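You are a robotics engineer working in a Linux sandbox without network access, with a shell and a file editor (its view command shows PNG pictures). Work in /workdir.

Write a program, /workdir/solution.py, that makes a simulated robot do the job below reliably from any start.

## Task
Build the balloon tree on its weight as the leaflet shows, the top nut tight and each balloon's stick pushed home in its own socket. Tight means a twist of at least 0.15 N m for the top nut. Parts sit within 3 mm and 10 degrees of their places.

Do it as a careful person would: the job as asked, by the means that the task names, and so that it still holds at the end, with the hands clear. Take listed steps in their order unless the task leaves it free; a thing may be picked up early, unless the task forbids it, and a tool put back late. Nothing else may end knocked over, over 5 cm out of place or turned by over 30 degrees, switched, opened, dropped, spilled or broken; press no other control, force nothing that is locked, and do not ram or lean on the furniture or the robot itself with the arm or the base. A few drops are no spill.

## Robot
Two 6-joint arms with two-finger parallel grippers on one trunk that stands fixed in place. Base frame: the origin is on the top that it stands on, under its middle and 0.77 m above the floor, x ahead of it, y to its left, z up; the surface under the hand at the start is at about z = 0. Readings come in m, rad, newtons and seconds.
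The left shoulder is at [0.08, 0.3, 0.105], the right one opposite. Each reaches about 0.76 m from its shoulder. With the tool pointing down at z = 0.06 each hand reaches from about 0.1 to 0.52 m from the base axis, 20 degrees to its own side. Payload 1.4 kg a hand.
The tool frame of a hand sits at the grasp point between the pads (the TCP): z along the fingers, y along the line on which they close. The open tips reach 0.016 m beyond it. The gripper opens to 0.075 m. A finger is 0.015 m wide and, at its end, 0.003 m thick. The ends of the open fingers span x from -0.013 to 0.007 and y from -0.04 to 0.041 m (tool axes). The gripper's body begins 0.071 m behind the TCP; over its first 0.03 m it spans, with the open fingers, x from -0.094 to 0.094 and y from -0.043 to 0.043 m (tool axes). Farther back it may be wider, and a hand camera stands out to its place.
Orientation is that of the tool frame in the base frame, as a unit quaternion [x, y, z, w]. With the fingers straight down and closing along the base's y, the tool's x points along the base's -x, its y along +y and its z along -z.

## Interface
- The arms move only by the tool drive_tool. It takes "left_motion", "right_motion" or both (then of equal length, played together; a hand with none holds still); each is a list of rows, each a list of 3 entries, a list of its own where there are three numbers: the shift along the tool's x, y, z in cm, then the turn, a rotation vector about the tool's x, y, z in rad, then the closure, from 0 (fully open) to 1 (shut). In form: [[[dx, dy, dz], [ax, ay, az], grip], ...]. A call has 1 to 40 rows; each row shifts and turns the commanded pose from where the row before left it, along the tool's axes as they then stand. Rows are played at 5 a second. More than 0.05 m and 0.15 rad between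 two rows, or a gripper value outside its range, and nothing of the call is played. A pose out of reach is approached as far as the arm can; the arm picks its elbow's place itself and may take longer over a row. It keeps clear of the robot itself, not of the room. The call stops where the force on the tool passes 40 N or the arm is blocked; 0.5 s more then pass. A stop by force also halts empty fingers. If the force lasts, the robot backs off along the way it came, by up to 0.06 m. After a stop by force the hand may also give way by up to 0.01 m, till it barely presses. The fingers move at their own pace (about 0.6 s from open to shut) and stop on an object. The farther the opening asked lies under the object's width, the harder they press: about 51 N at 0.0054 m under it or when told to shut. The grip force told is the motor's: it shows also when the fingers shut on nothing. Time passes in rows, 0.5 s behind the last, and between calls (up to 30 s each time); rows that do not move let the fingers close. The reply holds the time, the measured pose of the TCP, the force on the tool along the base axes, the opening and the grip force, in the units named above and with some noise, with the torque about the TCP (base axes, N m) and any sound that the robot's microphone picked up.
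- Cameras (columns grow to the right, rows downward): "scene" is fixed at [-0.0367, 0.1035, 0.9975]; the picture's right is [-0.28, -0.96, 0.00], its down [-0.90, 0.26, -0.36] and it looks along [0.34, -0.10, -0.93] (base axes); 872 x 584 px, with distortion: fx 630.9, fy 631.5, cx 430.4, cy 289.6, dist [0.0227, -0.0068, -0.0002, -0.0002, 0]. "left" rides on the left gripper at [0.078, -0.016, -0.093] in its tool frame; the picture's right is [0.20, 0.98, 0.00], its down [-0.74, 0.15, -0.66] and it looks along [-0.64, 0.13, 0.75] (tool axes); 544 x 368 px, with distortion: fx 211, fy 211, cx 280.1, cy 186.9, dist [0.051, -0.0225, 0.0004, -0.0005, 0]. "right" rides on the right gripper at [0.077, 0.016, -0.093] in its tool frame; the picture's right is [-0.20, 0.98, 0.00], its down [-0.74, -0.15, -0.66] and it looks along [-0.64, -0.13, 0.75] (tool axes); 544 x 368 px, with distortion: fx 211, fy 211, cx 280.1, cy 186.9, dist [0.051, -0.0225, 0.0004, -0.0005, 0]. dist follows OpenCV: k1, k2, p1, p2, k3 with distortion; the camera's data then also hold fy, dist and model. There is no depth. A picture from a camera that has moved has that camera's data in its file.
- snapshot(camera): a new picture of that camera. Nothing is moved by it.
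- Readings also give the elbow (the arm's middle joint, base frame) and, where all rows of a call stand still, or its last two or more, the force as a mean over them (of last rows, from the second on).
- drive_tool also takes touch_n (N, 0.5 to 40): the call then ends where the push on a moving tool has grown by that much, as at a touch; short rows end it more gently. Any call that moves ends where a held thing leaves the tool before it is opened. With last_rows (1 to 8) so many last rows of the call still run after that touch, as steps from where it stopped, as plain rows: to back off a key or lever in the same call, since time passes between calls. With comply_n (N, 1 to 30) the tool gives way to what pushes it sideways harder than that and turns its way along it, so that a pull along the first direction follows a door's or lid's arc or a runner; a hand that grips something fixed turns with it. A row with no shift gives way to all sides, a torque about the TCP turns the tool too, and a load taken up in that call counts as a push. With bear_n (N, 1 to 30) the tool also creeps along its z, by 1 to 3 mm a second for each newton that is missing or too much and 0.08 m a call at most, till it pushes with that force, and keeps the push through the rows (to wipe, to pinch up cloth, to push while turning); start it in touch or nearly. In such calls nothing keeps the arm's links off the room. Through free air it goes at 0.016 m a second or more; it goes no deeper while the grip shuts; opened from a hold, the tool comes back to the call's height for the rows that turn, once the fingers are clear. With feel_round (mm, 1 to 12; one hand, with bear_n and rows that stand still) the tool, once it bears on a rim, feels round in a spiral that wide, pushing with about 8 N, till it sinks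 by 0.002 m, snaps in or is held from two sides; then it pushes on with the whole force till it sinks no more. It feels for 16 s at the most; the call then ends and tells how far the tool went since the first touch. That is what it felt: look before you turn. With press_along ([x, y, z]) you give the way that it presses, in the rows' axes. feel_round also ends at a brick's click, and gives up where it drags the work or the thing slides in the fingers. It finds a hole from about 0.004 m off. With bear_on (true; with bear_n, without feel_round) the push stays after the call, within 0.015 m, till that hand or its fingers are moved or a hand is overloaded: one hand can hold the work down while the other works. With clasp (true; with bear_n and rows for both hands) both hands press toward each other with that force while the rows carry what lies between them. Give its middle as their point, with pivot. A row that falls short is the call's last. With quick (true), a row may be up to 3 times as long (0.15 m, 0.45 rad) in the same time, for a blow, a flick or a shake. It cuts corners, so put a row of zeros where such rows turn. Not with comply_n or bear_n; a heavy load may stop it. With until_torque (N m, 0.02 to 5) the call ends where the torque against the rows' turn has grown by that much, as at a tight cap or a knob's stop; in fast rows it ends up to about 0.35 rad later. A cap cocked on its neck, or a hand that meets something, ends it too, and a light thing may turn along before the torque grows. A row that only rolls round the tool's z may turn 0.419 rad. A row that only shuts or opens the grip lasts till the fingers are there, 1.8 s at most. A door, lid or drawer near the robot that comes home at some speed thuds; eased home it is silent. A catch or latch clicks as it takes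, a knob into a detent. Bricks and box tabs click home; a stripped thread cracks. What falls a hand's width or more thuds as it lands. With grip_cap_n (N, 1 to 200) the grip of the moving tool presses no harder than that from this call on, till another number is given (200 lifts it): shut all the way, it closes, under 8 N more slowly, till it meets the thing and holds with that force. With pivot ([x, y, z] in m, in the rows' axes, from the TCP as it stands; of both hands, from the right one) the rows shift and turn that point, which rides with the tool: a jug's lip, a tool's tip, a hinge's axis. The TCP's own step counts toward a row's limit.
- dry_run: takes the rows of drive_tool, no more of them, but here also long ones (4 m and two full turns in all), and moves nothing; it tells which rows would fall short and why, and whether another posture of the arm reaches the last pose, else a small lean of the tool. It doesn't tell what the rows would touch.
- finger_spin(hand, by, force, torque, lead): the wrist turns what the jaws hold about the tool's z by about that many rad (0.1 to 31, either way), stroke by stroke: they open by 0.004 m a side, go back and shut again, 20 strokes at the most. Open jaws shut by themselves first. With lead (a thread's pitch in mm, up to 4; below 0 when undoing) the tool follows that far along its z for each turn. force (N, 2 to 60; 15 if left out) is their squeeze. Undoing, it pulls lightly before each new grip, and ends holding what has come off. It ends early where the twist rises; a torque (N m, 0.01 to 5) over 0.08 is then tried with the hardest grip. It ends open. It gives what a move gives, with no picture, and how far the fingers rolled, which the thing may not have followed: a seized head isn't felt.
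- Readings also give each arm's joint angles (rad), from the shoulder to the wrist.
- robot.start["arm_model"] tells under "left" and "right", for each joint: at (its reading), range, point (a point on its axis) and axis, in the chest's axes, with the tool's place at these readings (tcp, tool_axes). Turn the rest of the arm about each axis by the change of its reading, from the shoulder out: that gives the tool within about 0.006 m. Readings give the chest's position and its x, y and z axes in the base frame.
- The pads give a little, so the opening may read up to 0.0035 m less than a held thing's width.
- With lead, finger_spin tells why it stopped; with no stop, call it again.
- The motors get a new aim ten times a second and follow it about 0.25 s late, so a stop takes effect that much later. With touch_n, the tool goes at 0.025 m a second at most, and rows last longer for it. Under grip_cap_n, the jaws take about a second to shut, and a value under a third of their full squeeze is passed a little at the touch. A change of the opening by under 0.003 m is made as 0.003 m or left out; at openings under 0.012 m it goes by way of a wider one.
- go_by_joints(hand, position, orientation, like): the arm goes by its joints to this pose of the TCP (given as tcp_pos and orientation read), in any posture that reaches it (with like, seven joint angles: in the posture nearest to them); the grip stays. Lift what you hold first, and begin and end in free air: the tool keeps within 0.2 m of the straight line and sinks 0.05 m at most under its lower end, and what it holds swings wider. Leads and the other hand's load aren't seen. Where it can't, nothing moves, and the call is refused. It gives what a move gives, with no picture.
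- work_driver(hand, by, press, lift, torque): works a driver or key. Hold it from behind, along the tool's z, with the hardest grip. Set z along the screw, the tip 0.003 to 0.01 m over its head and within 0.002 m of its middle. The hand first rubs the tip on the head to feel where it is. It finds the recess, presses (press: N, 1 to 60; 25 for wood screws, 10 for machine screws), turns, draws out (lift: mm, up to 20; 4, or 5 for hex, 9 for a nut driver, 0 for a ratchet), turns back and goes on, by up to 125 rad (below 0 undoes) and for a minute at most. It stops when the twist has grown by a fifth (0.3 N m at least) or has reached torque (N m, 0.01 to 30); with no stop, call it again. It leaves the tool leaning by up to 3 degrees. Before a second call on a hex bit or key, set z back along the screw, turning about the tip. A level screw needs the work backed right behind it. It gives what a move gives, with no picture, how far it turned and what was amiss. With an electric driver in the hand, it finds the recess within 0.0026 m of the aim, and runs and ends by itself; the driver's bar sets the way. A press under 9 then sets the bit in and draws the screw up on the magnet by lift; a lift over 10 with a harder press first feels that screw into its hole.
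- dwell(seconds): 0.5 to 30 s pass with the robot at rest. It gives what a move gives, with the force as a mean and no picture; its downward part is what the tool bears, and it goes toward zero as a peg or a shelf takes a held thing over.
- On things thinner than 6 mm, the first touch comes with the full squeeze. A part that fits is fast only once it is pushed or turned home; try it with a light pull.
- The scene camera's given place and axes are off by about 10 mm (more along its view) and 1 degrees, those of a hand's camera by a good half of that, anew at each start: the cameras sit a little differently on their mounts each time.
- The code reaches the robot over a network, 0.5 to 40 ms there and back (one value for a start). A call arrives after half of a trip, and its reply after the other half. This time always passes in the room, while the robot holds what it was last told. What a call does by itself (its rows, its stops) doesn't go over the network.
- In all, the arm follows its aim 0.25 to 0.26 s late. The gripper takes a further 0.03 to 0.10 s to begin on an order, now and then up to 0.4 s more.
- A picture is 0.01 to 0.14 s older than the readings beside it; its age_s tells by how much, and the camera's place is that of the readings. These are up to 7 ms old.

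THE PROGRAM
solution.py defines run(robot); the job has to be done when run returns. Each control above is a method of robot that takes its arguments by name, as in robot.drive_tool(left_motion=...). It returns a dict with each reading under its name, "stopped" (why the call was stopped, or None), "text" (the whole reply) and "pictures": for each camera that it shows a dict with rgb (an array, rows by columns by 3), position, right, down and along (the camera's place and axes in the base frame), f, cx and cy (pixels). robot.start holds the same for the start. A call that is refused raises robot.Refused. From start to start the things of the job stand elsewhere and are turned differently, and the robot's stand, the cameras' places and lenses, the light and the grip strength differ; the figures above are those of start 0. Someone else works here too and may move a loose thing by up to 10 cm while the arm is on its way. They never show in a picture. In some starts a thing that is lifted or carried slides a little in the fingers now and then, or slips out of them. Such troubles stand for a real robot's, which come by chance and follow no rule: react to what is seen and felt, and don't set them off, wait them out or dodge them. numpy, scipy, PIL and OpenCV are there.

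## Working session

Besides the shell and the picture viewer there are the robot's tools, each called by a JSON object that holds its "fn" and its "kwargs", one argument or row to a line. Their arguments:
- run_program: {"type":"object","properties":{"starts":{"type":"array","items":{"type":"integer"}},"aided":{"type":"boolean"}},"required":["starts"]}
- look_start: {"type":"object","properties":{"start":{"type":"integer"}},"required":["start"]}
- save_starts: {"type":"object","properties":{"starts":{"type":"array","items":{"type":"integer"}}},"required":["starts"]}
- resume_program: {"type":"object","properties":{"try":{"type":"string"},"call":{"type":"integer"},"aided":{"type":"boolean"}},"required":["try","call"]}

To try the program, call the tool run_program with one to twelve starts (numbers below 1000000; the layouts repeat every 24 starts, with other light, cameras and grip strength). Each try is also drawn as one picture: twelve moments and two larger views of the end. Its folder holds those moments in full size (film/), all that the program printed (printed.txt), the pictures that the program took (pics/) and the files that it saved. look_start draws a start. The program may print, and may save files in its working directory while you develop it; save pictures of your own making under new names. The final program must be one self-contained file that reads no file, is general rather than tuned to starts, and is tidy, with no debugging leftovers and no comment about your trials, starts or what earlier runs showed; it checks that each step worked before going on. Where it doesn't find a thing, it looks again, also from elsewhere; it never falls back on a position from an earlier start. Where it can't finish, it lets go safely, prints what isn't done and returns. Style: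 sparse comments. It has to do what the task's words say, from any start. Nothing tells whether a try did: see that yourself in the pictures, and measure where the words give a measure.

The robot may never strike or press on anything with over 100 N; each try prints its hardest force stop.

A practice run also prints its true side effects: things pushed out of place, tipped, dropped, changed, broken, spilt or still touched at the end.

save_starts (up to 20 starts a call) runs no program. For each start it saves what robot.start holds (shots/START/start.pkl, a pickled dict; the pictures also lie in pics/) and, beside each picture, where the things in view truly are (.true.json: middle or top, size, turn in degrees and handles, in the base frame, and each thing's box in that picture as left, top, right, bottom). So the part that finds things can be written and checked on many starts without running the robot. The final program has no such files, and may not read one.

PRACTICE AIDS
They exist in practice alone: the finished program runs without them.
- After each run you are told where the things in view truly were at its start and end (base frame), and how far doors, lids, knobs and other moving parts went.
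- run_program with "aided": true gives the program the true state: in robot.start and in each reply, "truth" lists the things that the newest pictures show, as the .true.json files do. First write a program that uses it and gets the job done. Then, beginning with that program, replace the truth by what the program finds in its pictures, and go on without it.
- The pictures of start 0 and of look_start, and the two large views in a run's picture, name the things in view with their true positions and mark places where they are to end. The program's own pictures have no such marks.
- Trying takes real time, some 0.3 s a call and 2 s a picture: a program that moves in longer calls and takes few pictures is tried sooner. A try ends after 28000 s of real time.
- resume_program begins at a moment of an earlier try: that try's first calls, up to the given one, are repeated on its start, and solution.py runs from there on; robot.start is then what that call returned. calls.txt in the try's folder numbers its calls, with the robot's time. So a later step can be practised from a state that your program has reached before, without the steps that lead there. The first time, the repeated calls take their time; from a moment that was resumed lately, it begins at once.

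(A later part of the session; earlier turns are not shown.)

```bash
cd /workdir; cat src/l_plan.py src/m_build.py
```

```text
# ---------------------------------------------------------------- deciding what to do next

NUT_GRIP = 0.145


def eases(options):
    return {grasp: ease for grasp, (ease, _) in options.items()}


def over_nut(hand, W, rolls, tilt=0.0):
    """Tool poses that hold the nut from above, rolled clockwise by these angles."""
    spot = apply(W, [[0, 0, NUT_GRIP]])
    outward = heading(spot - BASE * [1, -1 if hand == 'left' else 1, 1])
    return pose(rz(outward) @ ry(PI - tilt) @ rz(rolls), spot)


def footprint_room(Ws, bodies):
    edge = np.linspace(-1, 1, 9)
    P = np.vstack([brick(0.065 * xs, 0.07 * ys, (0.008, 0.03)) for xs, ys in ((edge, edge[::8]), (edge[::8], edge), (edge[2::4], edge[2::4]))])
    return clearance_of(apply(Ws, P), 0, bodies, False)


class Planner(Handler):

    def __init__(self, robot):
        super().__init__(robot)
        self.placed, self.any_spin, self.crowding = {}, False, {}

    def open_places(self):
        """The places of the first step of the leaflet that isn't done."""
        rest = [place for place in PLACES if place not in self.placed]
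        return [place for place in rest if place.step == rest[0].step]

    def site(self, place):
        """Where a place truly is."""
        if place.host in self.placed:
            return self.where(self.placed[place.host]) @ inv(place.host.T) @ place.T
        return self.weight.T @ place.T

    def put_options(self, hand, place, candidates, but=(), leeway=0.0, filled=()):
        room = self.room(hand, (OTHER[hand], *but), laden=False)
        room.bodies += [(SHAPES[other.kind], self.site(other)) for other in filled]
        poses = self.site(place) @ symmetries(place.kind, self.any_spin and place.kind in BALLOONS)
        if place.kind in BALLOONS:
            others = [(t.shape, self.where(t)) for t in self.parts(BALLOONS) if t not in but and t.parent not in HANDS] + FIXTURES
            P = shape_beads(SHAPES[place.kind])[:, :3]
            poses = poses[np.all([clearance_of(apply(raised(poses, up), P), 0, others) > need - leeway
                                  for up, need in ((0, 0.001), (place.depth + HOVER, 0.006))], 0)]
        return rated(room, poses, candidates, place.putting, leeway) if len(poses) and candidates else {}

    def way(self, place, thing, starts, hops, ends):
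        """How to get to the place from one of each hand's rated grasps by so many handovers: (worth, hand, grasp, handover)."""
        if hops == 0:
            leeway = 0.003 if thing.parent else 0
            return [(starts[hand][grasp] + ease, hand, grasp, None) for hand in starts
                    for grasp, ease in eases(self.put_options(hand, place, list(starts[hand]), (thing,), leeway)).items()]
        every = {grasp: grasp.merit for grasp in grasps(thing.kind)}
        if hops == 1:
            ends[place, thing] = {hand: eases(self.put_options(hand, place, list(every), (thing,))) for hand in HANDS}
        else:
            ends[place, thing] = {OTHER[hand]: {first: first.merit for first, _, _ in self.passes(
                thing, OTHER[hand], every, ends[place, thing][hand], 24)} for hand in starts}
        return [(starts[hand][first], hand, first, (second, T)) for hand in starts
                for first, second, T in islice(self.passes(thing, hand, starts[hand], ends[place, thing][OTHER[hand]]), 1)]

    def by_urgency(self, places):
        """The places in groups; those that their neighbours would close in come first."""
        if len(places) < 2 or places[0].kind not in BALLOONS:
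            return [places]
        key = tuple(places)
        if key not in self.crowding:
            loose = [thing for thing in self.parts({place.kind for place in places}) if thing.parent is not self.weight]
            self.crowding = {key: {place: sum(max(ease - grasp.merit, 0) for hand in HANDS for grasp, ease in eases(self.put_options(
                hand, place, grasps(place.kind), loose, filled=[other for other in places if other is not place])).items())
                for place in places}}
        room = self.crowding[key]
        return [[place] for place in sorted(places, key=room.get) if room[place] < 2.5] + [[place for place in places if room[place] >= 2.5]]

    def choose(self, places, things):
        """The next thing to move: (place, thing, hand, grasp, pose to take it at, handover), or None."""
        options = {thing: {thing.parent: {self.holding(thing.parent): (0, None)}} if thing.parent else
                   {hand: self.take_options(hand, thing) for hand in HANDS} for thing in things}
        starts = {thing: {hand: eases(own) for hand, own in options[thing].items() if own} for thing in things}
        self.any_spin = False
        groups = self.by_urgency(places)
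        for self.any_spin in (False, True)[:1 + (places[0].kind in BALLOONS)]:
            for group in groups:
                ends = {}
                for hops in range(3):
                    plans = [(*plan, place, thing) for place in group for thing in things if thing.kind == place.kind and starts[thing]
                             for plan in self.way(place, thing, starts[thing], hops, ends)]
                    if plans:
                        _, hand, grasp, handover, place, thing = max(plans, key=lambda plan: plan[0])
                        return place, thing, hand, grasp, options[thing][hand][grasp][1], handover
        return None

    def best_stand(self):
        """Where the weight should stand so that the arms reach all places."""
        W = self.weight.T
        grid = brick(np.arange(0.18, 0.33, 0.02), np.arange(-0.1, 0.11, 0.02), np.arange(24) * PI / 12)
        around = self.bodies((*HANDS, *self.tree()))
        Ws = pose(rz(grid[:, 2]), grid * [1, 1, 0])
        Ws = np.concatenate([[W], Ws[footprint_room(Ws, around + FIXTURES) > 0.012]])
        rooms = {hand: Room(hand, self.world, [], WIDE) for hand in HANDS}
        nut = np.max([rooms[hand].solve(over_nut(hand, Ws, np.array([-1.5, 0, 1.5])))[1].min(1) for hand in HANDS], 0)
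        turn = np.abs(wrap(heading(Ws[:, :3, 0]) - heading(W[:3, 0])))
        worth = 4 * np.minimum(nut - 0.06, 0) - 0.06 * turn - 0.2 * norm(Ws[:, :3, 3] - W[:3, 3])
        cases = []
        for place in PLACES[::-1]:
            earlier = [other for other in PLACES if other.step < place.step]
            mates = [other for other in PLACES if other.step == place.step and other is not place]
            cases.append([(place, filled, place.access(filled), toll) for filled, toll in ((earlier + mates, 0), (earlier, 0.5))[:1 + (place.step > 6)]])

        def reach(case, Ws):
            place, _, pairs, toll = case
            tools = np.array([[raised(T, up) @ grasp.G for up in (0, place.depth + HOVER)] for grasp, T in pairs])
            margins = np.hstack([room.solve(Ws[:, None, None] @ tools)[1].min(2) for room in rooms.values()])
            return np.clip(np.sort(margins, 1)[:, -4:].mean(1) - 0.1, -0.2, 0.2) * (1 - toll) - 0.05 * toll

        rough = worth.copy()
        for k, variants in enumerate(cases):
            alive = np.argsort(-rough)[:max(900 >> k // 2, 120)]
            rough[np.setdiff1d(np.arange(len(Ws)), alive)] = -99
            gain = np.max([reach(case, Ws[alive]) for case in variants if case[2]], 0)
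            rough[alive] += gain + 3 * np.minimum(gain - 0.05, 0)

        def ease(case, W):
            place, filled, pairs, toll = case
            bodies = [(SHAPES['weight'], W)] + [(shape, W @ T) for shape, T in (other.body for other in filled)]
            bodies += self.bodies((*HANDS, *self.tree(), *self.parts({other.kind for other in PLACES if other.step <= place.step})))
            found = [0, 0]
            for width in {grasp.width for grasp, _ in pairs}:
                group = [pair for pair in pairs if pair[0].width == width]
                stages = place.putting(W @ np.array([T for _, T in group]), np.array([grasp.G for grasp, _ in group]), group[0][0])
                for hand in HANDS:
                    found += list(ease_of(Room(hand, self.world, bodies, WIDE), stages))
            return np.mean(sorted(found)[-2:]) * (1 - toll)

        def free_way(goal):
            room = footprint_room(np.array([blend(W, goal, s) for s in np.linspace(0, 1, 12)]), around)
            return room.min() > min(room[0] - 0.002, 0.008)

        best = []
        for k in [0] + list(islice((k for k in np.argsort(-rough) if k and free_way(Ws[k])), 10)):
            each = [max(ease(case, Ws[k]) for case in variants) for variants in cases]
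            best.append((worth[k] + min(each) + np.mean(each) + 0.05 * (k == 0), k, each))
        self.debug = best, Ws, nut
        return Ws[max(best)[1]]


# ---------------------------------------------------------------- building the tree

SEATED_ON = np.diag(np.square([0.0005, 0.0005, 0.002, 0.02, 0.02, 0.05]))
STROKE = 1.7


class Builder(Planner):

    def __init__(self, robot):
        super().__init__(robot)
        self.stood = self.tight = False

    def stand_weight(self):
        """Drag the weight by its rod to where the tree can be built."""
        weight, goal = self.weight, self.best_stand()
        parts = [(thing.shape, thing.T) for thing in self.tree() if thing is not weight]
        free = [g for g in grasps('weight') for B in [tool_beads('left', g.opening)]
                if clearance_of(apply(g.G, B[:, :3]), B[:, 3], parts) > 0.003]
        for _ in range(5):
            W, options = weight.T, []
            if not free or not differ('weight', W, goal, 0.008, 0.07):
                break
            for share in (1, 0.8, 0.6, 0.45, 0.3):
                way = [blend(W, goal, s) for s in np.linspace(0, share, 6)]

                def dragging(T, G, grasp):
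                    return taking(T, G, grasp)[:3] + [(at @ G, grasp.opening, 0.008) for at in way[1:]] + [
                        (backed(way[-1] @ G, 0.03), grasp.opening, 0.008)]

                options = [(ease - 3 * grasp.spot[2, 3], hand, grasp) for hand in HANDS for grasp, ease in eases(rated(
                    self.room(hand, (OTHER[hand], weight)), W[None], free, dragging)).items()]
                if options:
                    break
            if not options:
                break
            _, hand, grasp = max(options, key=lambda option: option[0])
            self.make_room(hand, [at @ grasp.G for at in way])
            self.take(hand, weight, grasp, W)
            try:
                self.glide(hand, way[-1] @ inv(weight.T), 0.004, force=4 * EZ, about=weight.T)
            finally:
                self.release(hand, grasp.opening)
                T = pose(rz(heading(weight.T[:3, 0])), apply(weight.T, grasp.spot[:3, 3]) * [1, 1, 0])
                self.world.reset(weight, None, T, np.diag(np.square([0.005, 0.005, 0, 0, 0, 0.06])))
            self.retreat(hand)
            self.look([hand, 'scene'])
        self.stood = True

    def offset(self, thing, place, S):
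        """How far the thing's lower end lies beside its way in, and how far above its seat."""
        D = inv(self.site(place) @ S) @ self.where(thing)
        bottom = thing.shape.corners[:, 2].min()
        return norm(apply(D, [0, 0, bottom])[:2]), D[2, 3]

    def line_up(self, hand, place, S, cameras):
        """Bring the thing to just over its place."""
        thing = self.held(hand)
        tip = [0, 0, thing.shape.corners[:, 2].min()]
        for attempt, up in enumerate((0.005, 0.003, 0.003)):
            if attempt == 2 and self.offset(thing, place, S)[0] < 0.001:
                break
            goal = raised(self.site(place) @ S, place.depth + up)
            if attempt == 0:
                self.glide(hand, goal @ inv(thing.T), 0.004)
            self.servo(hand, goal @ inv(thing.T), apply(thing.T, tip), goal[:3, 2], 0.0007, 0.012, 4)
            if thing in self.look(cameras, [thing]):
                raise Setback('the %s is not in the fingers as it was' % thing.kind)

    def sink(self, hand, place, S, up):
        """Lower the thing along its way to so far above its seat, jiggling it if it catches."""
        thing, seat = self.held(hand), self.site(place) @ S
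        self.glide(hand, raised(seat, up - 0.001) @ inv(thing.T), 0.002 if up > place.depth - 0.02 else 0.005)
        for reach in (0.001, 0.0016, 0.0022, None):
            height = self.offset(thing, place, S)[1]
            if height < up + 0.002 or not reach:
                return height < up + 0.002
            a = np.arange(1, 21) * PI / 5
            shifts = np.c_[np.cos(a), np.sin(a), 0 * a] * (reach * np.minimum(np.minimum(a, a[-1] - a) / 1.5, 1))[:, None]
            path = raised(seat, height - 0.006) @ pose(rz(30 * reach * np.sin(0.75 * a)), shifts) @ inv(thing.T)
            self.follow(hand, self.room(hand).solve(path)[0])
            self.glide(hand, raised(seat, max(up - 0.001, height - 0.012)) @ inv(thing.T), 0.002)

    def slide_home(self, hand, place, S, cameras):
        thing = self.held(hand)
        for up in sorted({max(place.depth - down, place.rest) for down in (0.008, 0.018, 1)}, reverse=True):
            if not self.sink(hand, place, S, up):
                return False
            if up == place.rest and place is not TOP_NUT:
                seat = self.site(place) @ S
                self.glide(hand, raised(seat, -0.002) @ inv(thing.T), force=-4 * seat[:3, 2])
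                self.play(hand, [self.arms[hand].q])
            if up == place.rest or thing.kind in BALLOONS:
                self.world.loosen(self.weight, NUDGED)
                self.check_load(hand, cameras)
                beside, height = self.offset(thing, place, S)
                if beside > 0.003 or height > up + 0.002:
                    return False
        return True

    def put(self, hand, place):
        thing, other, grasp = self.held(hand), OTHER[hand], self.holding(hand)
        T = self.put_options(hand, place, [grasp], leeway=0.003)[grasp][1]
        S, tools = inv(self.site(place)) @ T, [stage[0] for stage in place.putting(T, grasp.G, grasp)]
        self.make_room(hand, tools)
        self.reach(hand, tools[2])
        room = self.room(hand)
        sweep = [body for tool in tools for body in arm_bodies(room.stand @ links(hand, room.solve(tool)[0]), grasp.opening)]
        mouth = apply(raised(T, place.depth), [0, 0, thing.shape.corners[:, 2].min()])
        cameras = HANDS if self.observe(other, mouth, [self.eye(hand)], sweep + [(thing.shape, T)]) else [hand]
        self.world.loosen(self.weight, NUDGED)
        self.check_load(hand, cameras)
        for _ in range(3):
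            grasp = self.holding(hand)
            if not self.put_options(hand, place, [grasp], leeway=0.005):
                raise Setback('the %s has slid in the fingers' % thing.kind)
            self.line_up(hand, place, S, cameras)
            if self.slide_home(hand, place, S, cameras):
                break
            self.glide(hand, raised(self.site(place) @ S, place.depth + HOVER) @ inv(thing.T), 0.004)
            self.world.loosen(self.weight, 4 * NUDGED)
            self.check_load(hand, cameras)
        else:
            raise Setback('the %s does not go in' % place.name)
        seat = inv(self.weight.T) @ raised(self.site(place) @ (S if thing.kind in BALLOONS else np.eye(4)), place.rest)
        self.release(hand, grasp.width + 0.008)
        self.world.reset(thing, self.weight, seat, SEATED_ON)
        self.placed[place] = thing
        self.retreat(hand, 0.03)
        self.world.loosen(self.weight, NUDGED)
        self.look(cameras, [thing])

    def turn_nut(self, hand, tilt, roll, **options):
        """Roll the hand about the nut; gives the twist that the wrist reads at the end."""
        here = over_nut(hand, self.weight.T, np.zeros(1), tilt)[0]
        start = heading(here[:3, :3].T @ self.tool(hand)[:3, 0])
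        rolls = np.linspace(start, roll, int(abs(roll - start) / 0.12) + 2)[1:]
        reading = self.follow(hand, self.room(hand).solve(over_nut(hand, self.weight.T, rolls, tilt))[0], **options)
        if reading['stopped']:
            raise Setback('the %s hand was held up at the nut' % hand)
        return reading[hand + '_wrist_torque'][2]

    def tighten(self, hand, idle):
        """Wind the arm up against the nut; true if the nut bears the twist."""
        arm = self.arms[hand]
        self.set_gap(hand, 0, grip_cap_n=40)
        step, borne = np.linalg.solve(jacobian(hand, self.posture(hand)), [0, 0, 0, 0, 0, -0.02]), []
        for _ in range(16):
            borne.append(self.play(hand, [arm.aim + step])[hand + '_wrist_torque'][2] - idle)
            if len(borne) > 1 and min(borne[-2:]) > 0.24:
                break
        self.play(hand, [arm.q])
        return min(borne[-2:]) > 0.24

    def screw_nut(self):
        nut, W, rolls = self.placed[TOP_NUT], self.weight.T, np.linspace(-STROKE, STROKE + 0.3, 9)
        rooms = {hand: self.room(hand, (OTHER[hand], nut), 0.04) for hand in HANDS}
        for tilt, hand in ((tilt, hand) for tilt in np.arange(0, 0.16, 0.02) for hand in HANDS):
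            q, margin = rooms[hand].solve(over_nut(hand, W, rolls, tilt))
            if margin.min() > 0.02 and rooms[hand].clearance(q).min() > 0:
                sweep = [body for at in q for body in arm_bodies(rooms[hand].stand @ links(hand, at), 0.04)]
                braces = self.brace_poses(OTHER[hand], self.where(nut)[:3, 3], sweep)
                if len(braces):
                    break
        else:
            raise Setback('the nut cannot be turned here')
        other = OTHER[hand]
        self.travel(hand, PARK)
        try:
            self.brace(other, braces[0], 12)
            self.set_gap(hand, 0.04)
            self.reach(hand, shifted(over_nut(hand, W, np.zeros(1), tilt + 0.2)[0], 0.035 * EZ))
            self.look([hand])
            self.glide(hand, over_nut(hand, self.weight.T, np.zeros(1), tilt)[0], 0.004)
            self.tight = self.run_nut(hand, tilt)
        finally:
            self.set_gap(hand, 0.04, grip_cap_n=200)
            self.lean(other, np.zeros(3))
        self.turn_nut(hand, tilt, 0)
        self.glide(hand, shifted(over_nut(hand, self.weight.T, np.zeros(1), tilt + 0.2)[0], 0.035 * EZ))
        self.glide(other, shifted(self.tool(other), 0.012 * EZ))
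        self.retreat(other, 0.03)
        for thing in self.parts(SOCKETS):
            self.world.loosen(thing, np.diag(np.square([0, 0, 0, 0, 0, 0.06])))
        self.world.loosen(nut, SEATED_ON)
        self.look(HANDS)
        self.tight &= self.offset(nut, TOP_NUT, np.eye(4))[1] < 0.003
        if not self.tight:
            raise Setback('the nut is not tight')

    def run_nut(self, hand, tilt):
        """Screw the nut down stroke by stroke, with a grip that slips before the thread is overloaded."""
        nut, idle = self.placed[TOP_NUT], [0.1]
        for _ in range(20):
            self.turn_nut(hand, tilt, -STROKE)
            self.servo(hand, over_nut(hand, self.weight.T, np.array([-STROKE]), tilt)[0], within=0.001, tries=2)
            if abs(self.set_gap(hand, 0, grip_cap_n=20) - 0.025) > 0.003:
                raise Setback('the fingers did not shut on the nut')
            for roll in np.linspace(-STROKE, STROKE, 2 if nut.T[2, 3] > TOP_NUT.T[2, 3] + 0.003 else 5)[1:]:
                twist_read = self.turn_nut(hand, tilt, roll)
                if twist_read < np.median(idle) + 0.08:
                    idle.append(twist_read)
                elif self.tighten(hand, np.median(idle)):
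                    nut.T = pose(nut.T[:3, :3], TOP_NUT.T[:3, 3])
                    return True
                else:
                    break
            self.set_gap(hand, 0.04)
            nut.T = shifted(nut.T, -min(0.0006, nut.T[2, 3] - TOP_NUT.T[2, 3]) * EZ)
        return False

    def advance(self):
        """Do the next thing that the leaflet asks for."""
        held = [thing for thing in self.parts() if thing.parent in HANDS]
        if not self.stood and not held:
            return self.stand_weight()
        if TOP_NUT in self.placed and not self.tight:
            return self.screw_nut()
        places = self.open_places()
        things = held or [thing for thing in self.parts({place.kind for place in places}) if thing.parent is None]
        unsure = [thing for thing in things if not thing.sure and not held]
        if unsure:
            return self.examine(unsure[0])
        plan = self.choose(places, things)
        if not plan:
            raise Setback('no way was found to bring the %s in' % ' or the '.join(place.name for place in places))
        place, thing, hand, grasp, T, handover = plan
        if not held:
            self.take(hand, thing, grasp, T)
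            self.lift(hand)
        elif handover:
            self.hand_over(hand, *handover)
        else:
            self.put(hand, place)
```

```bash
cd /workdir; cat src/b0_paint.py | cut -c1-200; cat src/b1_shape.py src/d_sight.py
```

```text
# ---------------------------------------------------------------- colours

PAINTS = ['wood', 'grey', 'navy', 'white', 'gold', 'red', 'rose', 'pink', 'purple', 'teal', 'any']
BOARD_TINT = np.array([0.98, 1, 1.07])


def paint_table():
    """For each paint, how well each of 32 x 32 x 32 colours suits it."""
    c = (np.indices((32, 32, 32)).reshape(3, -1).T + 0.5) / 32
    h, s, v = cv2.cvtColor(c[None].astype(np.float32), cv2.COLOR_RGB2HSV)[0].T

    def band(x, lo, hi=9, soft=0.1):
        return np.clip((x - lo) / soft + 0.5, 0, 1) * np.clip((hi - x) / soft + 0.5, 0, 1)

    def hue(lo, hi):
        return band(wrap(h - (lo + hi) / 2, 360), (lo - hi) / 2, (hi - lo) / 2, 7)

    gold = hue(14, 66) * band(s, 0.74 - 0.035 * np.clip(h - 39, 0, 12)) * band(v, 0.05)
    warm = hue(10, 70) * band(s, 0.07, 0.36, 0.08)
    return np.stack([
        hue(16, 48) * band(s, 0.24) * band(v, 0.25) * (1 - gold),
        band(s * v, -1, 0.1, 0.04) * band(s, -1, 0.45, 0.3) * band(v, -1, 0.56) * (1 - 0.6 * warm * band(v, 0.27)),
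        hue(208, 258) * band(s, 0.28) * band(v, -1, 0.62) + 0.4 * band(v, -1, 0.1, 0.05),
        band(s, -1, 0.25) * band(v, 0.53) + 0.7 * warm * band(v, 0.24, 0.53),
        gold,
        hue(350, 370) * band(s, 0.8 - 0.4 * v, 9, 0.15),
        hue(322, 358) * band(s, 0.13, 0.66),
        hue(324, 370) * band(s, 0.15) * band(v, 0.25),
        hue(256, 324) * band(s, 0.25) + 0.6 * hue(324, 340) * band(s, 0.6),
        hue(140, 202) * band(s, 0.3),
        np.full_like(h, 0.5)]).clip(0, 1).astype(np.float32)


PAINT_TABLE = paint_table()
PAINT = dict(zip(PAINTS, PAINT_TABLE))
GROUND = np.minimum(PAINT['wood'] + PAINT['grey'] + PAINT['navy'], 1)


def colour_code(rgb):
    c = np.clip(rgb * 32, 0, 31).astype(np.int16)
    return c[..., 0] * 1024 + c[..., 1] * 32 + c[..., 2]


# ---------------------------------------------------------------- solid models

FAR, CELL = 0.075, 0.003


def circle(radius, z, n=24):
    a = (np.arange(n) + 0.5) * 2 * PI / n
    return np.c_[radius * np.cos(a), radius * np.sin(a), np.full(n, z)]


def drum(r0, z0, r1, z1, n=24):
    return np.vstack([circle(r0, z0, n), circle(r1, z1, n)])


def brick(x, y, z):
    return np.array([[a, b, c] for a in x for b in y for c in z], float)


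def square(half, z):
    return circle(half * np.sqrt(2), z, 4)


def spread_out(points, n):
    chosen, far = [], norm(points - points.mean(0))
    for _ in range(min(n, len(points))):
        chosen.append(points[far.argmax()])
        far = np.minimum(far if len(chosen) > 1 else 9, norm(points - chosen[-1]))
    return chosen


class Shape:
    """A union of convex solids, with sample points on every edge that a picture can show."""

    def __init__(self, step):
        self.step, self.solids, self.rows, self.probes = step, [], [], []

    def edge(self, a, b, n1, n2, sharp, paint, slop):
        length = norm(b - a)
        n = max(1, int(round(length / self.step)))
        for s in (np.arange(n) + 0.5) / n:
            self.rows.append(np.r_[a + s * (b - a), (b - a) / length, n1, n2,
                                   sharp, PAINTS.index(paint), slop, length / n])

    def probe(self, points, normal, paint):
        """Points at which a picture should show the paint."""
        self.probes += [np.r_[p, normal, PAINTS.index(paint)] for p in points]
        return self

    def solid(self, points, paint=None, slop=1e-4, creases=True, at=np.eye(4), probes=12):
        points = apply(at, points)
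        hull = ConvexHull(points)
        planes = hull.equations[np.unique(hull.equations.round(5), axis=0, return_index=True)[1]]
        corners = points[hull.vertices]
        middle = (corners.min(0) + corners.max(0)) / 2
        self.solids.append((planes, middle, norm(corners - middle).max(), corners))
        for p in spread_out(corners, probes if paint else 0):
            inward = unit(corners.mean(0) - p)
            self.probe([p + inward * (0.002 + 2 * slop)], -inward, paint)
        for i, others in enumerate(hull.neighbors if paint else []):
            for k, j in enumerate(others):
                n1, n2 = hull.equations[i, :3], hull.equations[j, :3]
                if j > i and n1 @ n2 < 0.99999:
                    a, b = points[np.delete(hull.simplices[i], k)]
                    self.edge(a, b, n1, n2, creases and n1 @ n2 < 0.6, paint, slop)
        return self

    def outline(self, points, normal, paint, closed=True, slop=1e-4, at=np.eye(4)):
        """A hole's rim or a printed line; the paint lies to the right, seen against the normal."""
        points, normal = apply(at, points), at[:3, :3] @ normal
        ends = np.roll(points, -1, 0) if closed else points[1:]
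        for a, b in zip(points, ends):
            self.edge(a, b, normal, normal, 2, paint, slop)
        return self

    def done(self, fold=1):
        """fold: how many times the shape repeats round its z axis (0 if it is round)."""
        self.fold, self.probes, self.field = fold, np.array(self.probes), None
        rows = np.array(self.rows).reshape(-1, 16)
        touched = sum((rows[:, :3] @ s[0][:, :3].T + s[0][:, 3]).max(1) < 1e-5 for s in self.solids)
        rows = rows[touched < 2]
        self.P, self.T, self.N1, self.N2 = (rows[:, k:k + 3] for k in (0, 3, 6, 9))
        self.sharp, self.paint = rows[:, 12].astype(int), rows[:, 13].astype(int)
        self.slop, self.length = rows[:, 14], rows[:, 15]
        self.corners = np.vstack([s[3] for s in self.solids])
        self.middle = (self.corners.min(0) + self.corners.max(0)) / 2
        self.radius = norm(self.corners - self.middle).max()
        self.low, self.high = self.corners.min(0) - FAR, self.corners.max(0) + FAR
        return self

    def contour(self, eye):
        """Edge samples that face the eye, and for each the side on which its paint lies."""
        to_eye = unit(eye - self.P)
        f1, f2 = np.sum(self.N1 * to_eye, 1), np.sum(self.N2 * to_eye, 1)
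        rim = (f1 > 0) != (f2 > 0)
        crease = (self.sharp > 0) & (np.minimum(f1, f2) > 0.12)
        i = np.flatnonzero(rim | crease)
        outward = np.where(self.sharp[i, None] == 2, np.cross(self.N1[i], self.T[i]),
                           self.N1[i] + self.N2[i])
        return i, outward, rim[i] | (self.sharp[i] == 2)

    def hides(self, eye, P, grow=-2e-4):
        """Whether the lines from the eye to the points pass through the shape."""
        hit = np.zeros(len(P), bool)
        D = P - eye
        DD = np.sum(D * D, 1)

        def passing(middle, radius):
            s = np.clip(D @ (middle - eye) / DD, 0, 1)
            return norm(eye + s[:, None] * D - middle) < radius + max(grow, 0)

        if not passing(self.middle, self.radius).any():
            return hit
        for planes, middle, radius, _ in self.solids:
            i = np.flatnonzero(passing(middle, radius) & ~hit)
            if len(i):
                height = planes[:, :3] @ eye + planes[:, 3] - grow
                rate = D[i] @ planes[:, :3].T
                s = -height / np.where(np.abs(rate) < 1e-12, 1e-12, rate)
                enter = np.where(rate < 0, s, 0).max(1)
                leave = np.where(rate >= 0, s, 1).min(1)
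                hit[i] = np.maximum(enter, 0) < np.minimum(leave, 1)
        return hit

    def depth(self, P):
        return np.min([(P @ planes[:, :3].T + planes[:, 3]).max(-1) for planes, *_ in self.solids], 0)

    def distance(self, P):
        """Distance of points from the shape: hardly ever too large, and cut off at FAR."""
        d = np.full(len(P), FAR)
        near = np.flatnonzero(((P > self.low) & (P < self.high)).all(1))
        if sum(len(s[0]) for s in self.solids) < 45:
            d[near] = self.depth(P[near])
        elif len(near):
            if self.field is None:
                axes = [np.arange(a, b + CELL, CELL) for a, b in zip(self.low, self.high)]
                self.field = np.array([self.depth(sheet) for sheet in np.stack(np.meshgrid(*axes, indexing='ij'), -1)])
            d[near] = ndimage.map_coordinates(self.field, (P[near] - self.low).T / CELL, order=1, mode='nearest')
        return np.minimum(d, FAR)


# ---------------------------------------------------------------- pictures

HANDS = ('left', 'right')


def camera_pose(picture):
    return pose(frame(picture['along'], picture['right']), picture['position'])


class Shot:
    """One picture; C is the camera's pose and bodies are the (shape, pose) pairs of the robot."""

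    def __init__(self, camera, picture, stance):
        self.camera, self.stance = camera, stance
        self.rgb = np.ascontiguousarray(picture['rgb'][..., :3], np.uint8)
        self.gain, self.codes = np.float32([1, 1, 1]) / 255, None
        self.f = np.array([picture['f'], picture.get('fy', picture['f'])])
        self.centre = np.array([picture['cx'], picture['cy']])
        self.k = np.array(picture.get('dist', np.zeros(5)), float)
        self.size = np.array(self.rgb.shape[1::-1])
        self.C, self.bodies = camera_pose(picture), []
        self.slack = np.zeros(12)

    def project(self, P):
        """Pixels, depths and whether the points lie within the picture."""
        Q = (P - self.C[:3, 3]) @ self.C[:3, :3]
        depth = np.maximum(Q[..., 2], 1e-4)
        x, y = Q[..., 0] / depth, Q[..., 1] / depth
        r2 = x * x + y * y
        r = np.minimum(r2, 2.8)
        k1, k2, p1, p2, k3 = self.k
        scale = 1 + r * (k1 + r * (k2 + r * k3))
        uv = np.stack([x * scale + 2 * p1 * x * y + p2 * (r + 2 * x * x),
                       y * scale + 2 * p2 * x * y + p1 * (r + 2 * y * y)], -1) * self.f + self.centre
        return uv, depth, (depth > 0.015) & (r2 < 2.8) & ((uv > 2) & (uv < self.size - 3)).all(-1)

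    def colours(self, uv):
        flat = np.clip(uv, -9, 9999).reshape(-1, 2).astype(np.float32)
        rows = np.zeros((len(flat) // 1024 + 1, 1024, 2), np.float32)
        rows.reshape(-1, 2)[:len(flat)] = flat
        out = cv2.remap(self.rgb, rows, None, cv2.INTER_LINEAR, borderMode=cv2.BORDER_REPLICATE)
        return out.reshape(-1, 3)[:len(flat)].reshape(uv.shape[:-1] + (3,)) * self.gain

    def blank(self, bodies, afresh=False):
        """Mark the pixels that the bodies cover as telling nothing."""
        if afresh or self.codes is None:
            self.codes = colour_code(self.rgb * self.gain)
            bodies = self.bodies + bodies
        for shape, T in bodies:
            for *_, corners in shape.solids:
                uv, depth, _ = self.project(apply(T, corners))
                if depth.min() > 0.01:
                    hull = cv2.convexHull(np.clip(uv, -5000, 5000).round().astype(np.int32))
                    cv2.fillConvexPoly(self.codes, hull, -1)
                    cv2.polylines(self.codes, [hull], True, -1, 3)

    def look_up(self, P):
        """Colour codes at the points; -1 where they can't be seen."""
        uv, _, inside = self.project(P)
        u, v = np.moveaxis((uv * inside[..., None] + 0.5).astype(np.int32), -1, 0)
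        return np.where(inside, self.codes[v, u], -1)

    def hidden(self, P, bodies):
        out = np.zeros(len(P), bool)
        for shape, T in bodies:
            R, p = T[:3, :3], T[:3, 3]
            i = np.flatnonzero(~out)
            out[i] = shape.hides((self.C[:3, 3] - p) @ R, (P[i] - p) @ R)
        return out

    def in_front(self, shape, T, bodies):
        """Those bodies that might hide part of the shape."""
        if not bodies:
            return []
        eye = self.C[:3, 3]
        to = apply(T, shape.middle) - eye
        others = np.array([apply(B, s.middle) for s, B in bodies]) - eye
        radii = np.array([s.radius for s, _ in bodies])
        spread = np.arcsin(np.minimum(radii / norm(others), 1)) + np.arcsin(min(shape.radius / norm(to), 1))
        near = ((angle(others, to) < spread) | (norm(others) < radii)) & (norm(others) - radii < norm(to) + shape.radius)
        return [b for b, k in zip(bodies, near) if k]


class Edges:
    """The visible edges of one shape in one shot, and where the picture has them."""

    def __init__(self, shot, shape, T, bodies, spacing=2.5):
        self.shot, self.shape = shot, shape
        eye = (shot.C[:3, 3] - T[:3, 3]) @ T[:3, :3]
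        i, outward, rim = shape.contour(eye)
        P = apply(T, shape.P[i])
        uv, depth, inside = shot.project(P)
        along = shot.project(P + shape.T[i] @ T[:3, :3].T * 1e-4)[0] - uv
        pixels = norm(along) * 1e4 * shape.length[i]
        keep = inside & (np.diff(np.r_[0, np.cumsum(np.minimum(pixels / spacing, 1)) // 1]) > 0)
        keep[keep] = ~shape.hides(eye, shape.P[i[keep]])
        keep[keep] = ~shot.hidden(P[keep], shot.in_front(shape, T, bodies))
        self.i, self.rim = i[keep], rim[keep]
        aside = shot.project(P[keep] + outward[keep] @ T[:3, :3].T * 1e-4)[0] - uv[keep]
        self.side = np.sign(along[keep, 0] * aside[:, 1] - along[keep, 1] * aside[:, 0] + 1e-12)
        self.count = len(self.i)

    def place(self, T):
        """Project the samples; W tells how far each moves across its edge for a twist of the shape."""
        shot, shape = self.shot, self.shape
        P = apply(T, shape.P[self.i])
        moved, depth, _ = shot.project(P + 1e-5 * np.vstack([np.zeros(3), np.eye(3)])[:, None])
        self.uv, self.scale = moved[0], shot.f[0] / depth[0]
        J = (moved[1:] - moved[0]) * 1e5
        along = unit(np.einsum('nk,knc->nc', shape.T[self.i] @ T[:3, :3].T, J))
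        self.normal = np.c_[-along[:, 1], along[:, 0]] * self.side[:, None]
        g = np.einsum('knc,nc->nk', J, self.normal)
        self.W = np.hstack([g, np.cross(P, g)])

    def search(self, reach):
        """Look across each edge, up to reach pixels, for the step in colour that suits it best."""
        shape, n = self.shape, self.count
        reach = np.clip(reach + 2 * shape.slop[self.i] * self.scale, 2, 40)
        step = np.maximum(reach / 16, 0.5)
        half = int(np.ceil((reach / step).max())) + 6
        t = np.arange(-half, half + 1) * step[:, None]
        line = self.uv[:, None] + t[..., None] * self.normal[:, None]
        beside = self.normal[:, None, ::-1] * [0.9, -0.9]
        rgb = self.shot.colours(np.stack([line - beside, line, line + beside])).mean(0)
        paint = PAINT_TABLE[shape.paint[self.i, None], colour_code(rgb)]
        slope = np.sqrt(np.sum((rgb[:, 2:] - rgb[:, :-2]) ** 2, -1))
        slope = (slope[:, :-2] + 2 * slope[:, 1:-1] + slope[:, 2:]) / 4
        a, b, c = slope[:, 3:-5], slope[:, 4:-4], slope[:, 5:-3]
        sums = np.cumsum(np.c_[np.zeros(n), paint], 1)
        mean = (sums[:, 4:] - sums[:, :-4]) / 4
        inner, outer = mean[:, :-9], mean[:, 9:]
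        suits = np.where(self.rim[:, None], (0.15 + inner) * (1.1 - 0.7 * outer), 0.1 + 0.4 * (inner + outer))
        t = t[:, 6:-6]
        score = ((b >= a) & (b > c)) * b * b / (b * b + 0.05 ** 2) * suits * np.exp(-2 * (t / reach[:, None]) ** 2)
        score[np.abs(t) > reach[:, None]] = 0
        k = (np.arange(n), score.argmax(1))
        a, b, c = a[k], b[k], c[k]
        self.r = t[k] + step * np.clip((a - c) / np.minimum(2 * (a - 2 * b + c), -1e-9), -0.5, 0.5)
        self.strength = b * b / (b * b + 0.05 ** 2) * np.minimum(suits[k] / 0.5, 1) * (score[k] > 0)
        self.trust = self.strength * score[k] / (score.sum(1) + 1e-9)
        self.sigma = np.sqrt(0.45 ** 2 + (shape.slop[self.i] * self.scale) ** 2 + (0.1 * reach) ** 2)

    def equations(self, T, wobble=8e-5):
        """Normal equations for a twist of the shape, allowing for bloom and for model error."""
        w = self.trust / self.sigma ** 2 / (1 + (self.r / (1.5 * self.sigma)) ** 2) ** 1.5
        w *= min(1, (60 / max(self.trust.sum(), 1)) ** 0.5) * 0.6
        J = np.c_[self.W, self.rim * 0.3, self.W[:, :3] * wobble]
        H, b = J.T @ (J * w[:, None]), J.T @ (w * self.r)
        K = H[:6, 6:] @ np.linalg.inv(H[6:, 6:] + np.eye(4))
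        return H[:6, :6] - K @ H[6:, :6], b[:6] - K @ b[6:]

    def agreement(self):
        """The share of the edges that the picture bears out."""
        return np.sum(self.strength * np.exp(-0.25 * (self.r / self.sigma) ** 2)) / max(self.count, 1)


def adjoint(T):
    """Maps a twist in the axes of T to a twist about the base's origin."""
    R, p = T[:3, :3], T[:3, 3]
    return np.block([[R, np.cross(p, R.T).T], [np.zeros((3, 3)), R]])
```

```bash
cd /workdir; cat dev.py x.py exp3.py t40.py vw.py; cat solution.py; ls runs | tail -30
```

```text
import glob,sys,pickle,json,os,copyreg,importlib
def source():
    return ''.join(open(f).read() for f in sorted(glob.glob('/workdir/src/*.py')))
def build():
    s=source()
    if not os.path.exists('/workdir/sol.py') or open('/workdir/sol.py').read()!=s:
        tmp='/workdir/sol.%d.tmp'%os.getpid(); open(tmp,'w').write(s); os.replace(tmp,'/workdir/sol.py')
build()
import sol
sol.np.set_printoptions(precision=4,suppress=True,linewidth=200)
NAMED={**sol.SHAPES,'FINGER':sol.FINGER,'PALM':sol.PALM,**{'L%d'%k:s for k,s in enumerate(sol.LINKS)}}
def named(k): return NAMED[k]
def _red(s):
    for k,v in NAMED.items():
        if v is s: return named,(k,)
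    return object.__reduce_ex__(s,2)
copyreg.pickle(sol.Shape,_red)
def load(g,upto=None): g.update({k:v for k,v in vars(sol).items() if not k.startswith('__')})
STD=('tcp_pos','orientation','ft_force','wrist_torque','finger_gap','grip_force','joint angles','elbow','mean force','chest','joints allow')
def odd(text): return [l for l in text.split('\n') if l.strip() and not l.startswith('t:') and not any(k in l.split(':')[0] for k in STD)]
class Rec:
    """Wraps the robot and logs every call."""
    def __init__(s,robot,n=0): s.robot,s.start,s.Refused,s.log,s.n,s.truth=robot,robot.start,robot.Refused,[],n,robot.start.get('truth')
    def __getattr__(s,name):
        if name.startswith('__'): raise AttributeError(name)
        def call(**kw):
            s.n+=1
            r=getattr(s.robot,name)(**kw)
            s.log.append((name,kw,{k:v for k,v in r.items() if k!='pictures'})); s.truth=r.get('truth') or s.truth
            if name not in('snapshot','dry_run') and (odd(r['text']) or r.get('stopped')): print('  #%d %s: %s | %s'%(s.n,name,r.get('stopped'),' / '.join(odd(r['text']))[:400]))
            return r
        return call
"""Experiment helpers: checkpoints and reports."""
import dev,pickle,os,sys; from sol import *
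import sol
from off import KIND,draw
def save(job,tag):
    r=job.robot; job.robot=None
    pickle.dump((r.n,job),open(tag+'.pkl','wb')); job.robot=r; print('checkpoint',tag,'call',r.n,'t',r.log[-1][2].get('t') if r.log else None)
def restore(robot,run,tag):
    n,job=pickle.load(open('/workdir/runs/%s/%s.pkl'%(run,tag),'rb')); job.robot=dev.Rec(robot,n); return job
def rep(job,tag,h=None):
    r=job.robot; last=[l for l in r.log if l[0]!='snapshot'][-1][2]; out='%s #%d t%.0f'%(tag,r.n,last['t'])
    if h: a=job.arms[h]; out+=' gap %.1f F%s lag%s'%(a.gap*1e3,a.force.round(1),((a.aim-a.q)*1e3).round().astype(int))
    print(out)
def seen(job,things): print('   seen',' '.join('%s %d/%.2f'%(t.kind,t.seen,t.agreement) for t in things))
def true(job,*kinds): print('   true',' | '.join('%s %s y%s t%s'%(KIND[t['name']],t['centre'],t.get('yaw'),t.get('tilt')) for t in job.robot.truth or [] if KIND.get(t['name']) in kinds))
def desc(g):
    z=(inv(g.spot)@g.G)[:3,2]; return '%s a%d z%.0f'%(g.name,np.degrees(np.arctan2(z[0],-z[2])),g.spot[2,3]*1e3)
_study=Watcher.study
def study(s,shots,things):
    lost=_study(s,shots,things); shown=list(dict.fromkeys([*things,*s.tree()]))
    print('   look #%d %s:'%(s.robot.n,'+'.join(x.camera[0] for x in shots)),' '.join('%s %d/%.2f%s'%(t.kind,t.seen,t.agreement,'!'*(t in lost)) for t in shown if t.seen))
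    for k,x in enumerate(shots):
        if x.camera=='scene': continue
        es=[]; B=s.bodies(HANDS)+[(t.shape,s.where(t)) for t in s.world.things if t.parent in HANDS]
        for t in shown:
            T=s.where(t); e=Edges(x,t.shape,T,x.bodies+[b for b in B if norm(b[1]-T).max()>1e-9])
            if e.count>2: e.place(T); e.search(np.full(e.count,1.5)); es.append(e)
        x.n='%d%s'%(s.robot.n,x.camera[0]); cv2.imwrite('look_%03d%s.jpg'%(s.robot.n,x.camera[0]),draw(x,es,2))
    return lost
Watcher.study=study
def direct(job,place,hands=HANDS):
    best=None
    for t in job.world.things:
        if t.kind==place.kind and t.parent is None:
            for h in hands:
                a=job.take_options(h,t); b=job.put_options(h,place,list(a),(t,))
                for g in b:
                    if best is None or a[g][0]+b[g][0]>best[0]: best=(a[g][0]+b[g][0],h,t,g,a[g][1],b[g][1])
    print(place.name,best and (round(best[0],2),best[1],desc(best[3]))); return best[1:]
U=np.array([1e3,1e3,1e3,57.3,57.3,57.3])
def miss(job,place,t,tag=''): print('   rel',tag,(untwist(inv(job.weight.T@place.T@job.S)@job.where(t))*U).round(1))
def above(job,place,h,t,Tb,observe=True):
    g=Grasp('held',np.eye(4),job.arms[h].gap+.001,0,inv(t.T)); Tb=job.put_options(h,place,[g],leeway=.004)[g][1]
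    w=job.weight; o=OTHER[h]; job.S=S=inv(w.T@place.T)@Tb; job.h=h
    job.make_room(h,[raised(Tb,d)@inv(t.T) for d in (0,place.depth+.012)])
    job.reach(h,raised(Tb,place.depth+.012)@inv(t.T))
    mouth=apply(raised(Tb,place.depth),[0,0,t.shape.corners[:,2].min()])
    if observe:
        sweep=[b for d in (0,place.depth/2) for b in arm_bodies(job.world.stand(h)@links(h,job.room(h).solve(raised(Tb,d)@inv(t.T))[0]),.05)]
        job.arms[o].gap<.02 or job.set_gap(o,NARROW); job.travel(o,job.vantage(o,mouth,[job.eye(h)],sweep))
    job.world.loosen(t,in_hand_doubt(t.T,SLIDE)); job.world.loosen(w,NUDGED)
    for k,up in enumerate((.005,.003)):
        job.look([h,o],[t]); goal=raised(w.T@place.T@S,place.depth+up); miss(job,place,t)
        if k==0: job.glide(h,goal@inv(t.T),step=.004)
        n=job.robot.n; e=job.servo(h,goal@inv(t.T),apply(t.T,[0,0,t.shape.corners[:,2].min()]),Tb[:3,2],within=.0007,lever=.012,tries=4); print('   servo %.2f in %d'%(e*1e3,job.robot.n-n))
    job.look([h,o],[t]); miss(job,place,t)
def guarded(f):
    def run(robot):
        box={}
        try: f(robot,box)
        except Exception:
            import traceback; print(''.join(traceback.format_exc().splitlines(True)[-7:]))
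            if 'job' in box: save(box['job'],'crash')
    return run
def offline(run,tag): return pickle.load(open('/workdir/runs/%s/%s.pkl'%(run,tag),'rb'))[1]

def finish(job,place,h,t):
    w=job.weight; job.release(h,job.arms[h].gap+.01,w); job.world.reset(t,w,place.T@job.S,np.diag(np.square([.0005,.0005,.003,.02,.02,.05]))); job.retreat(h,.035)
    job.world.loosen(w,NUDGED); job.look(HANDS,[t]); miss(job,place,t,'left'); true(job,t.kind,'weight')
def goal(job,place,t,up): return raised(job.weight.T@place.T@job.S,up)@inv(t.T)
def still(job,h,n,**o):
    r=job.call('drive_tool',**{h+'_motion':[[[0,0,0],[0,0,0],job.arms[h].grip]]*n},**o); return r

def resync(job,h):
    a=job.arms[h]; T=fk(h,a.q); q0=a.q
    r=job.call('go_by_joints',hand=h,position=T[:3,3].tolist(),orientation=Rotation.from_matrix(T[:3,:3]).as_quat().tolist(),like=np.insert(a.q,2,0).tolist()); a.aim=q0; rep(job,'resync',h)
def slide(job,place,h,t):
    for up in (place.depth-.008,place.depth-.02,-.001):
        if up>-.002: job.glide(h,goal(job,place,t,up),step=.002 if up>0 else .005); rep(job,'down',h); miss(job,place,t,round(up,3))
def shot_of(run,n,cam):
    import json; f='/workdir/runs/%s/pics/%03d_%s'%(run,n,cam); p=json.load(open(f+'.json')); p['rgb']=cv2.imread(f+'.png')[...,::-1]; return p
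def sweep_of(job,h,tools,gap): return [b for T in tools for b in arm_bodies(job.world.stand(h)@links(h,job.room(h).solve(T)[0]),gap)]
def fetch(job,place,t):
    opts={h:job.take_options(h,t) for h in HANDS}; t0=time.time()
    worth,h,g,step=job.way(place,t,{h:eases(o) for h,o in opts.items()}); print(place.name,round(worth,2),h,desc(g),step and desc(step[0]),'%.1fs'%(time.time()-t0))
    job.take(h,t,g,opts[h][g][1]); rep(job,'took',h); job.lift(h)
    return carry(job,place,t)
def carry(job,place,t):
    for k in range(4):
        h=t.parent; worth,h,g,step=job.way(place,t,{h:{job.holding(h):0}},.004)
        if not step: return h
        print('  pass to',OTHER[h],desc(step[0]),step[1][:3,3]); job.hand_over(h,*step); rep(job,'passed',t.parent); print('   in hand',(untwist(step[0].G@t.T)*U).round(1))
from x import *
@guarded
def run(robot,box):
    job=box["job"]=restore(robot,'030_start21','pushed'); w=job.weight
    place=PLACES[6]; t=[t for t in job.world.things if t.kind=='star'][0]; h=t.parent
    Watcher.study=sys.modules['x']._study
    def tz(): return [x['centre'] for x in job.robot.truth if KIND.get(x['name']) in('star','weight')]
    P=w.T@place.T@job.S
    def go(ds,F,tag):
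        q=job.room(h).solve(np.array([raised(P,d)@inv(t.T) for d in ds]))[0]
        r=job.follow(h,q,force=-F*P[:3,2]); job.snap(OTHER[h]); a=job.arms[h]
        print('%s F%d #%d rel%s F%s'%(tag,F,job.robot.n,(untwist(inv(P)@job.where(t))*U).round(1),a.force.round(1)),tz())
    go((0,.002,.004,.006),0,'pull')
    go((.008,.01,.012),0,'more')
    go((.008,.004,0,-.001),0,'back')
    job.release(h,.045,w); job.retreat(h); job.look(HANDS,[t]); print(tz()); miss(job,place,t)
    save(job,'star')
from x import *
from off import load
def mk(run):
    start,shots=load(run); job=Builder.__new__(Builder)
    class R: pass
    r=R(); r.start=pickle.load(open('runs/%s/data.pkl'%run,'rb'))['start']; r.start['pictures']=start['pictures']
    job.__init__(r); job.gains=read_table(job.world,shots); job.block,job.board,job.weight,job.leaflet=job.world.things
    for a in job.arms.values(): a.q=a.aim=PARK
    job.gather(shots); job.robot=None; pickle.dump((0,job),open('runs/%s/survey.pkl'%run,'wb'))
for s in sys.argv[1:]:
    run='010_start'+s
    if not os.path.exists('runs/%s/survey.pkl'%run): mk(run)
    job=offline(run,'survey'); t0=time.time(); W=job.best_stand(); best,Ws,nut=job.debug
    print(s,'%.1fs'%(time.time()-t0),'board y %.2f'%job.board.T[1,3],job.missing())
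    for sc,k,each in [best[0]]+sorted(best)[::-1][:3]: print('  %.2f'%sc,Ws[k][:2,3].round(2),int(np.degrees(heading(Ws[k][:3,0]))),'nut %.2f'%nut[k],np.round(each[::-1],2))
import sys,cv2; from mont import mont
run=sys.argv[1]; ims=[cv2.imread('runs/%s/look_%s.jpg'%(run,k)) for k in sys.argv[2:]]
n=len(ims); s=.72 if n<=4 else .48
mont([cv2.resize(i,None,fx=s,fy=s,interpolation=cv2.INTER_AREA) for i in ims],2 if n<=4 else 3,'v/a.png')
import sys; sys.path.insert(0,'/workdir')
from exp3 import run
009_start4
010_start0
010_start1
010_start2
010_start3
010_start6
010_start7
011_start21
012_start21
013_start21
014_start16
014_start21
015_start21
016_start21
017_start21
018_start21
019_start21
020_start21
021_start21
022_start21
023_start21
024_start21
025_start21
026_start21
027_start21
028_start21
029_start21
030_start21
031_start21
032_start21
```

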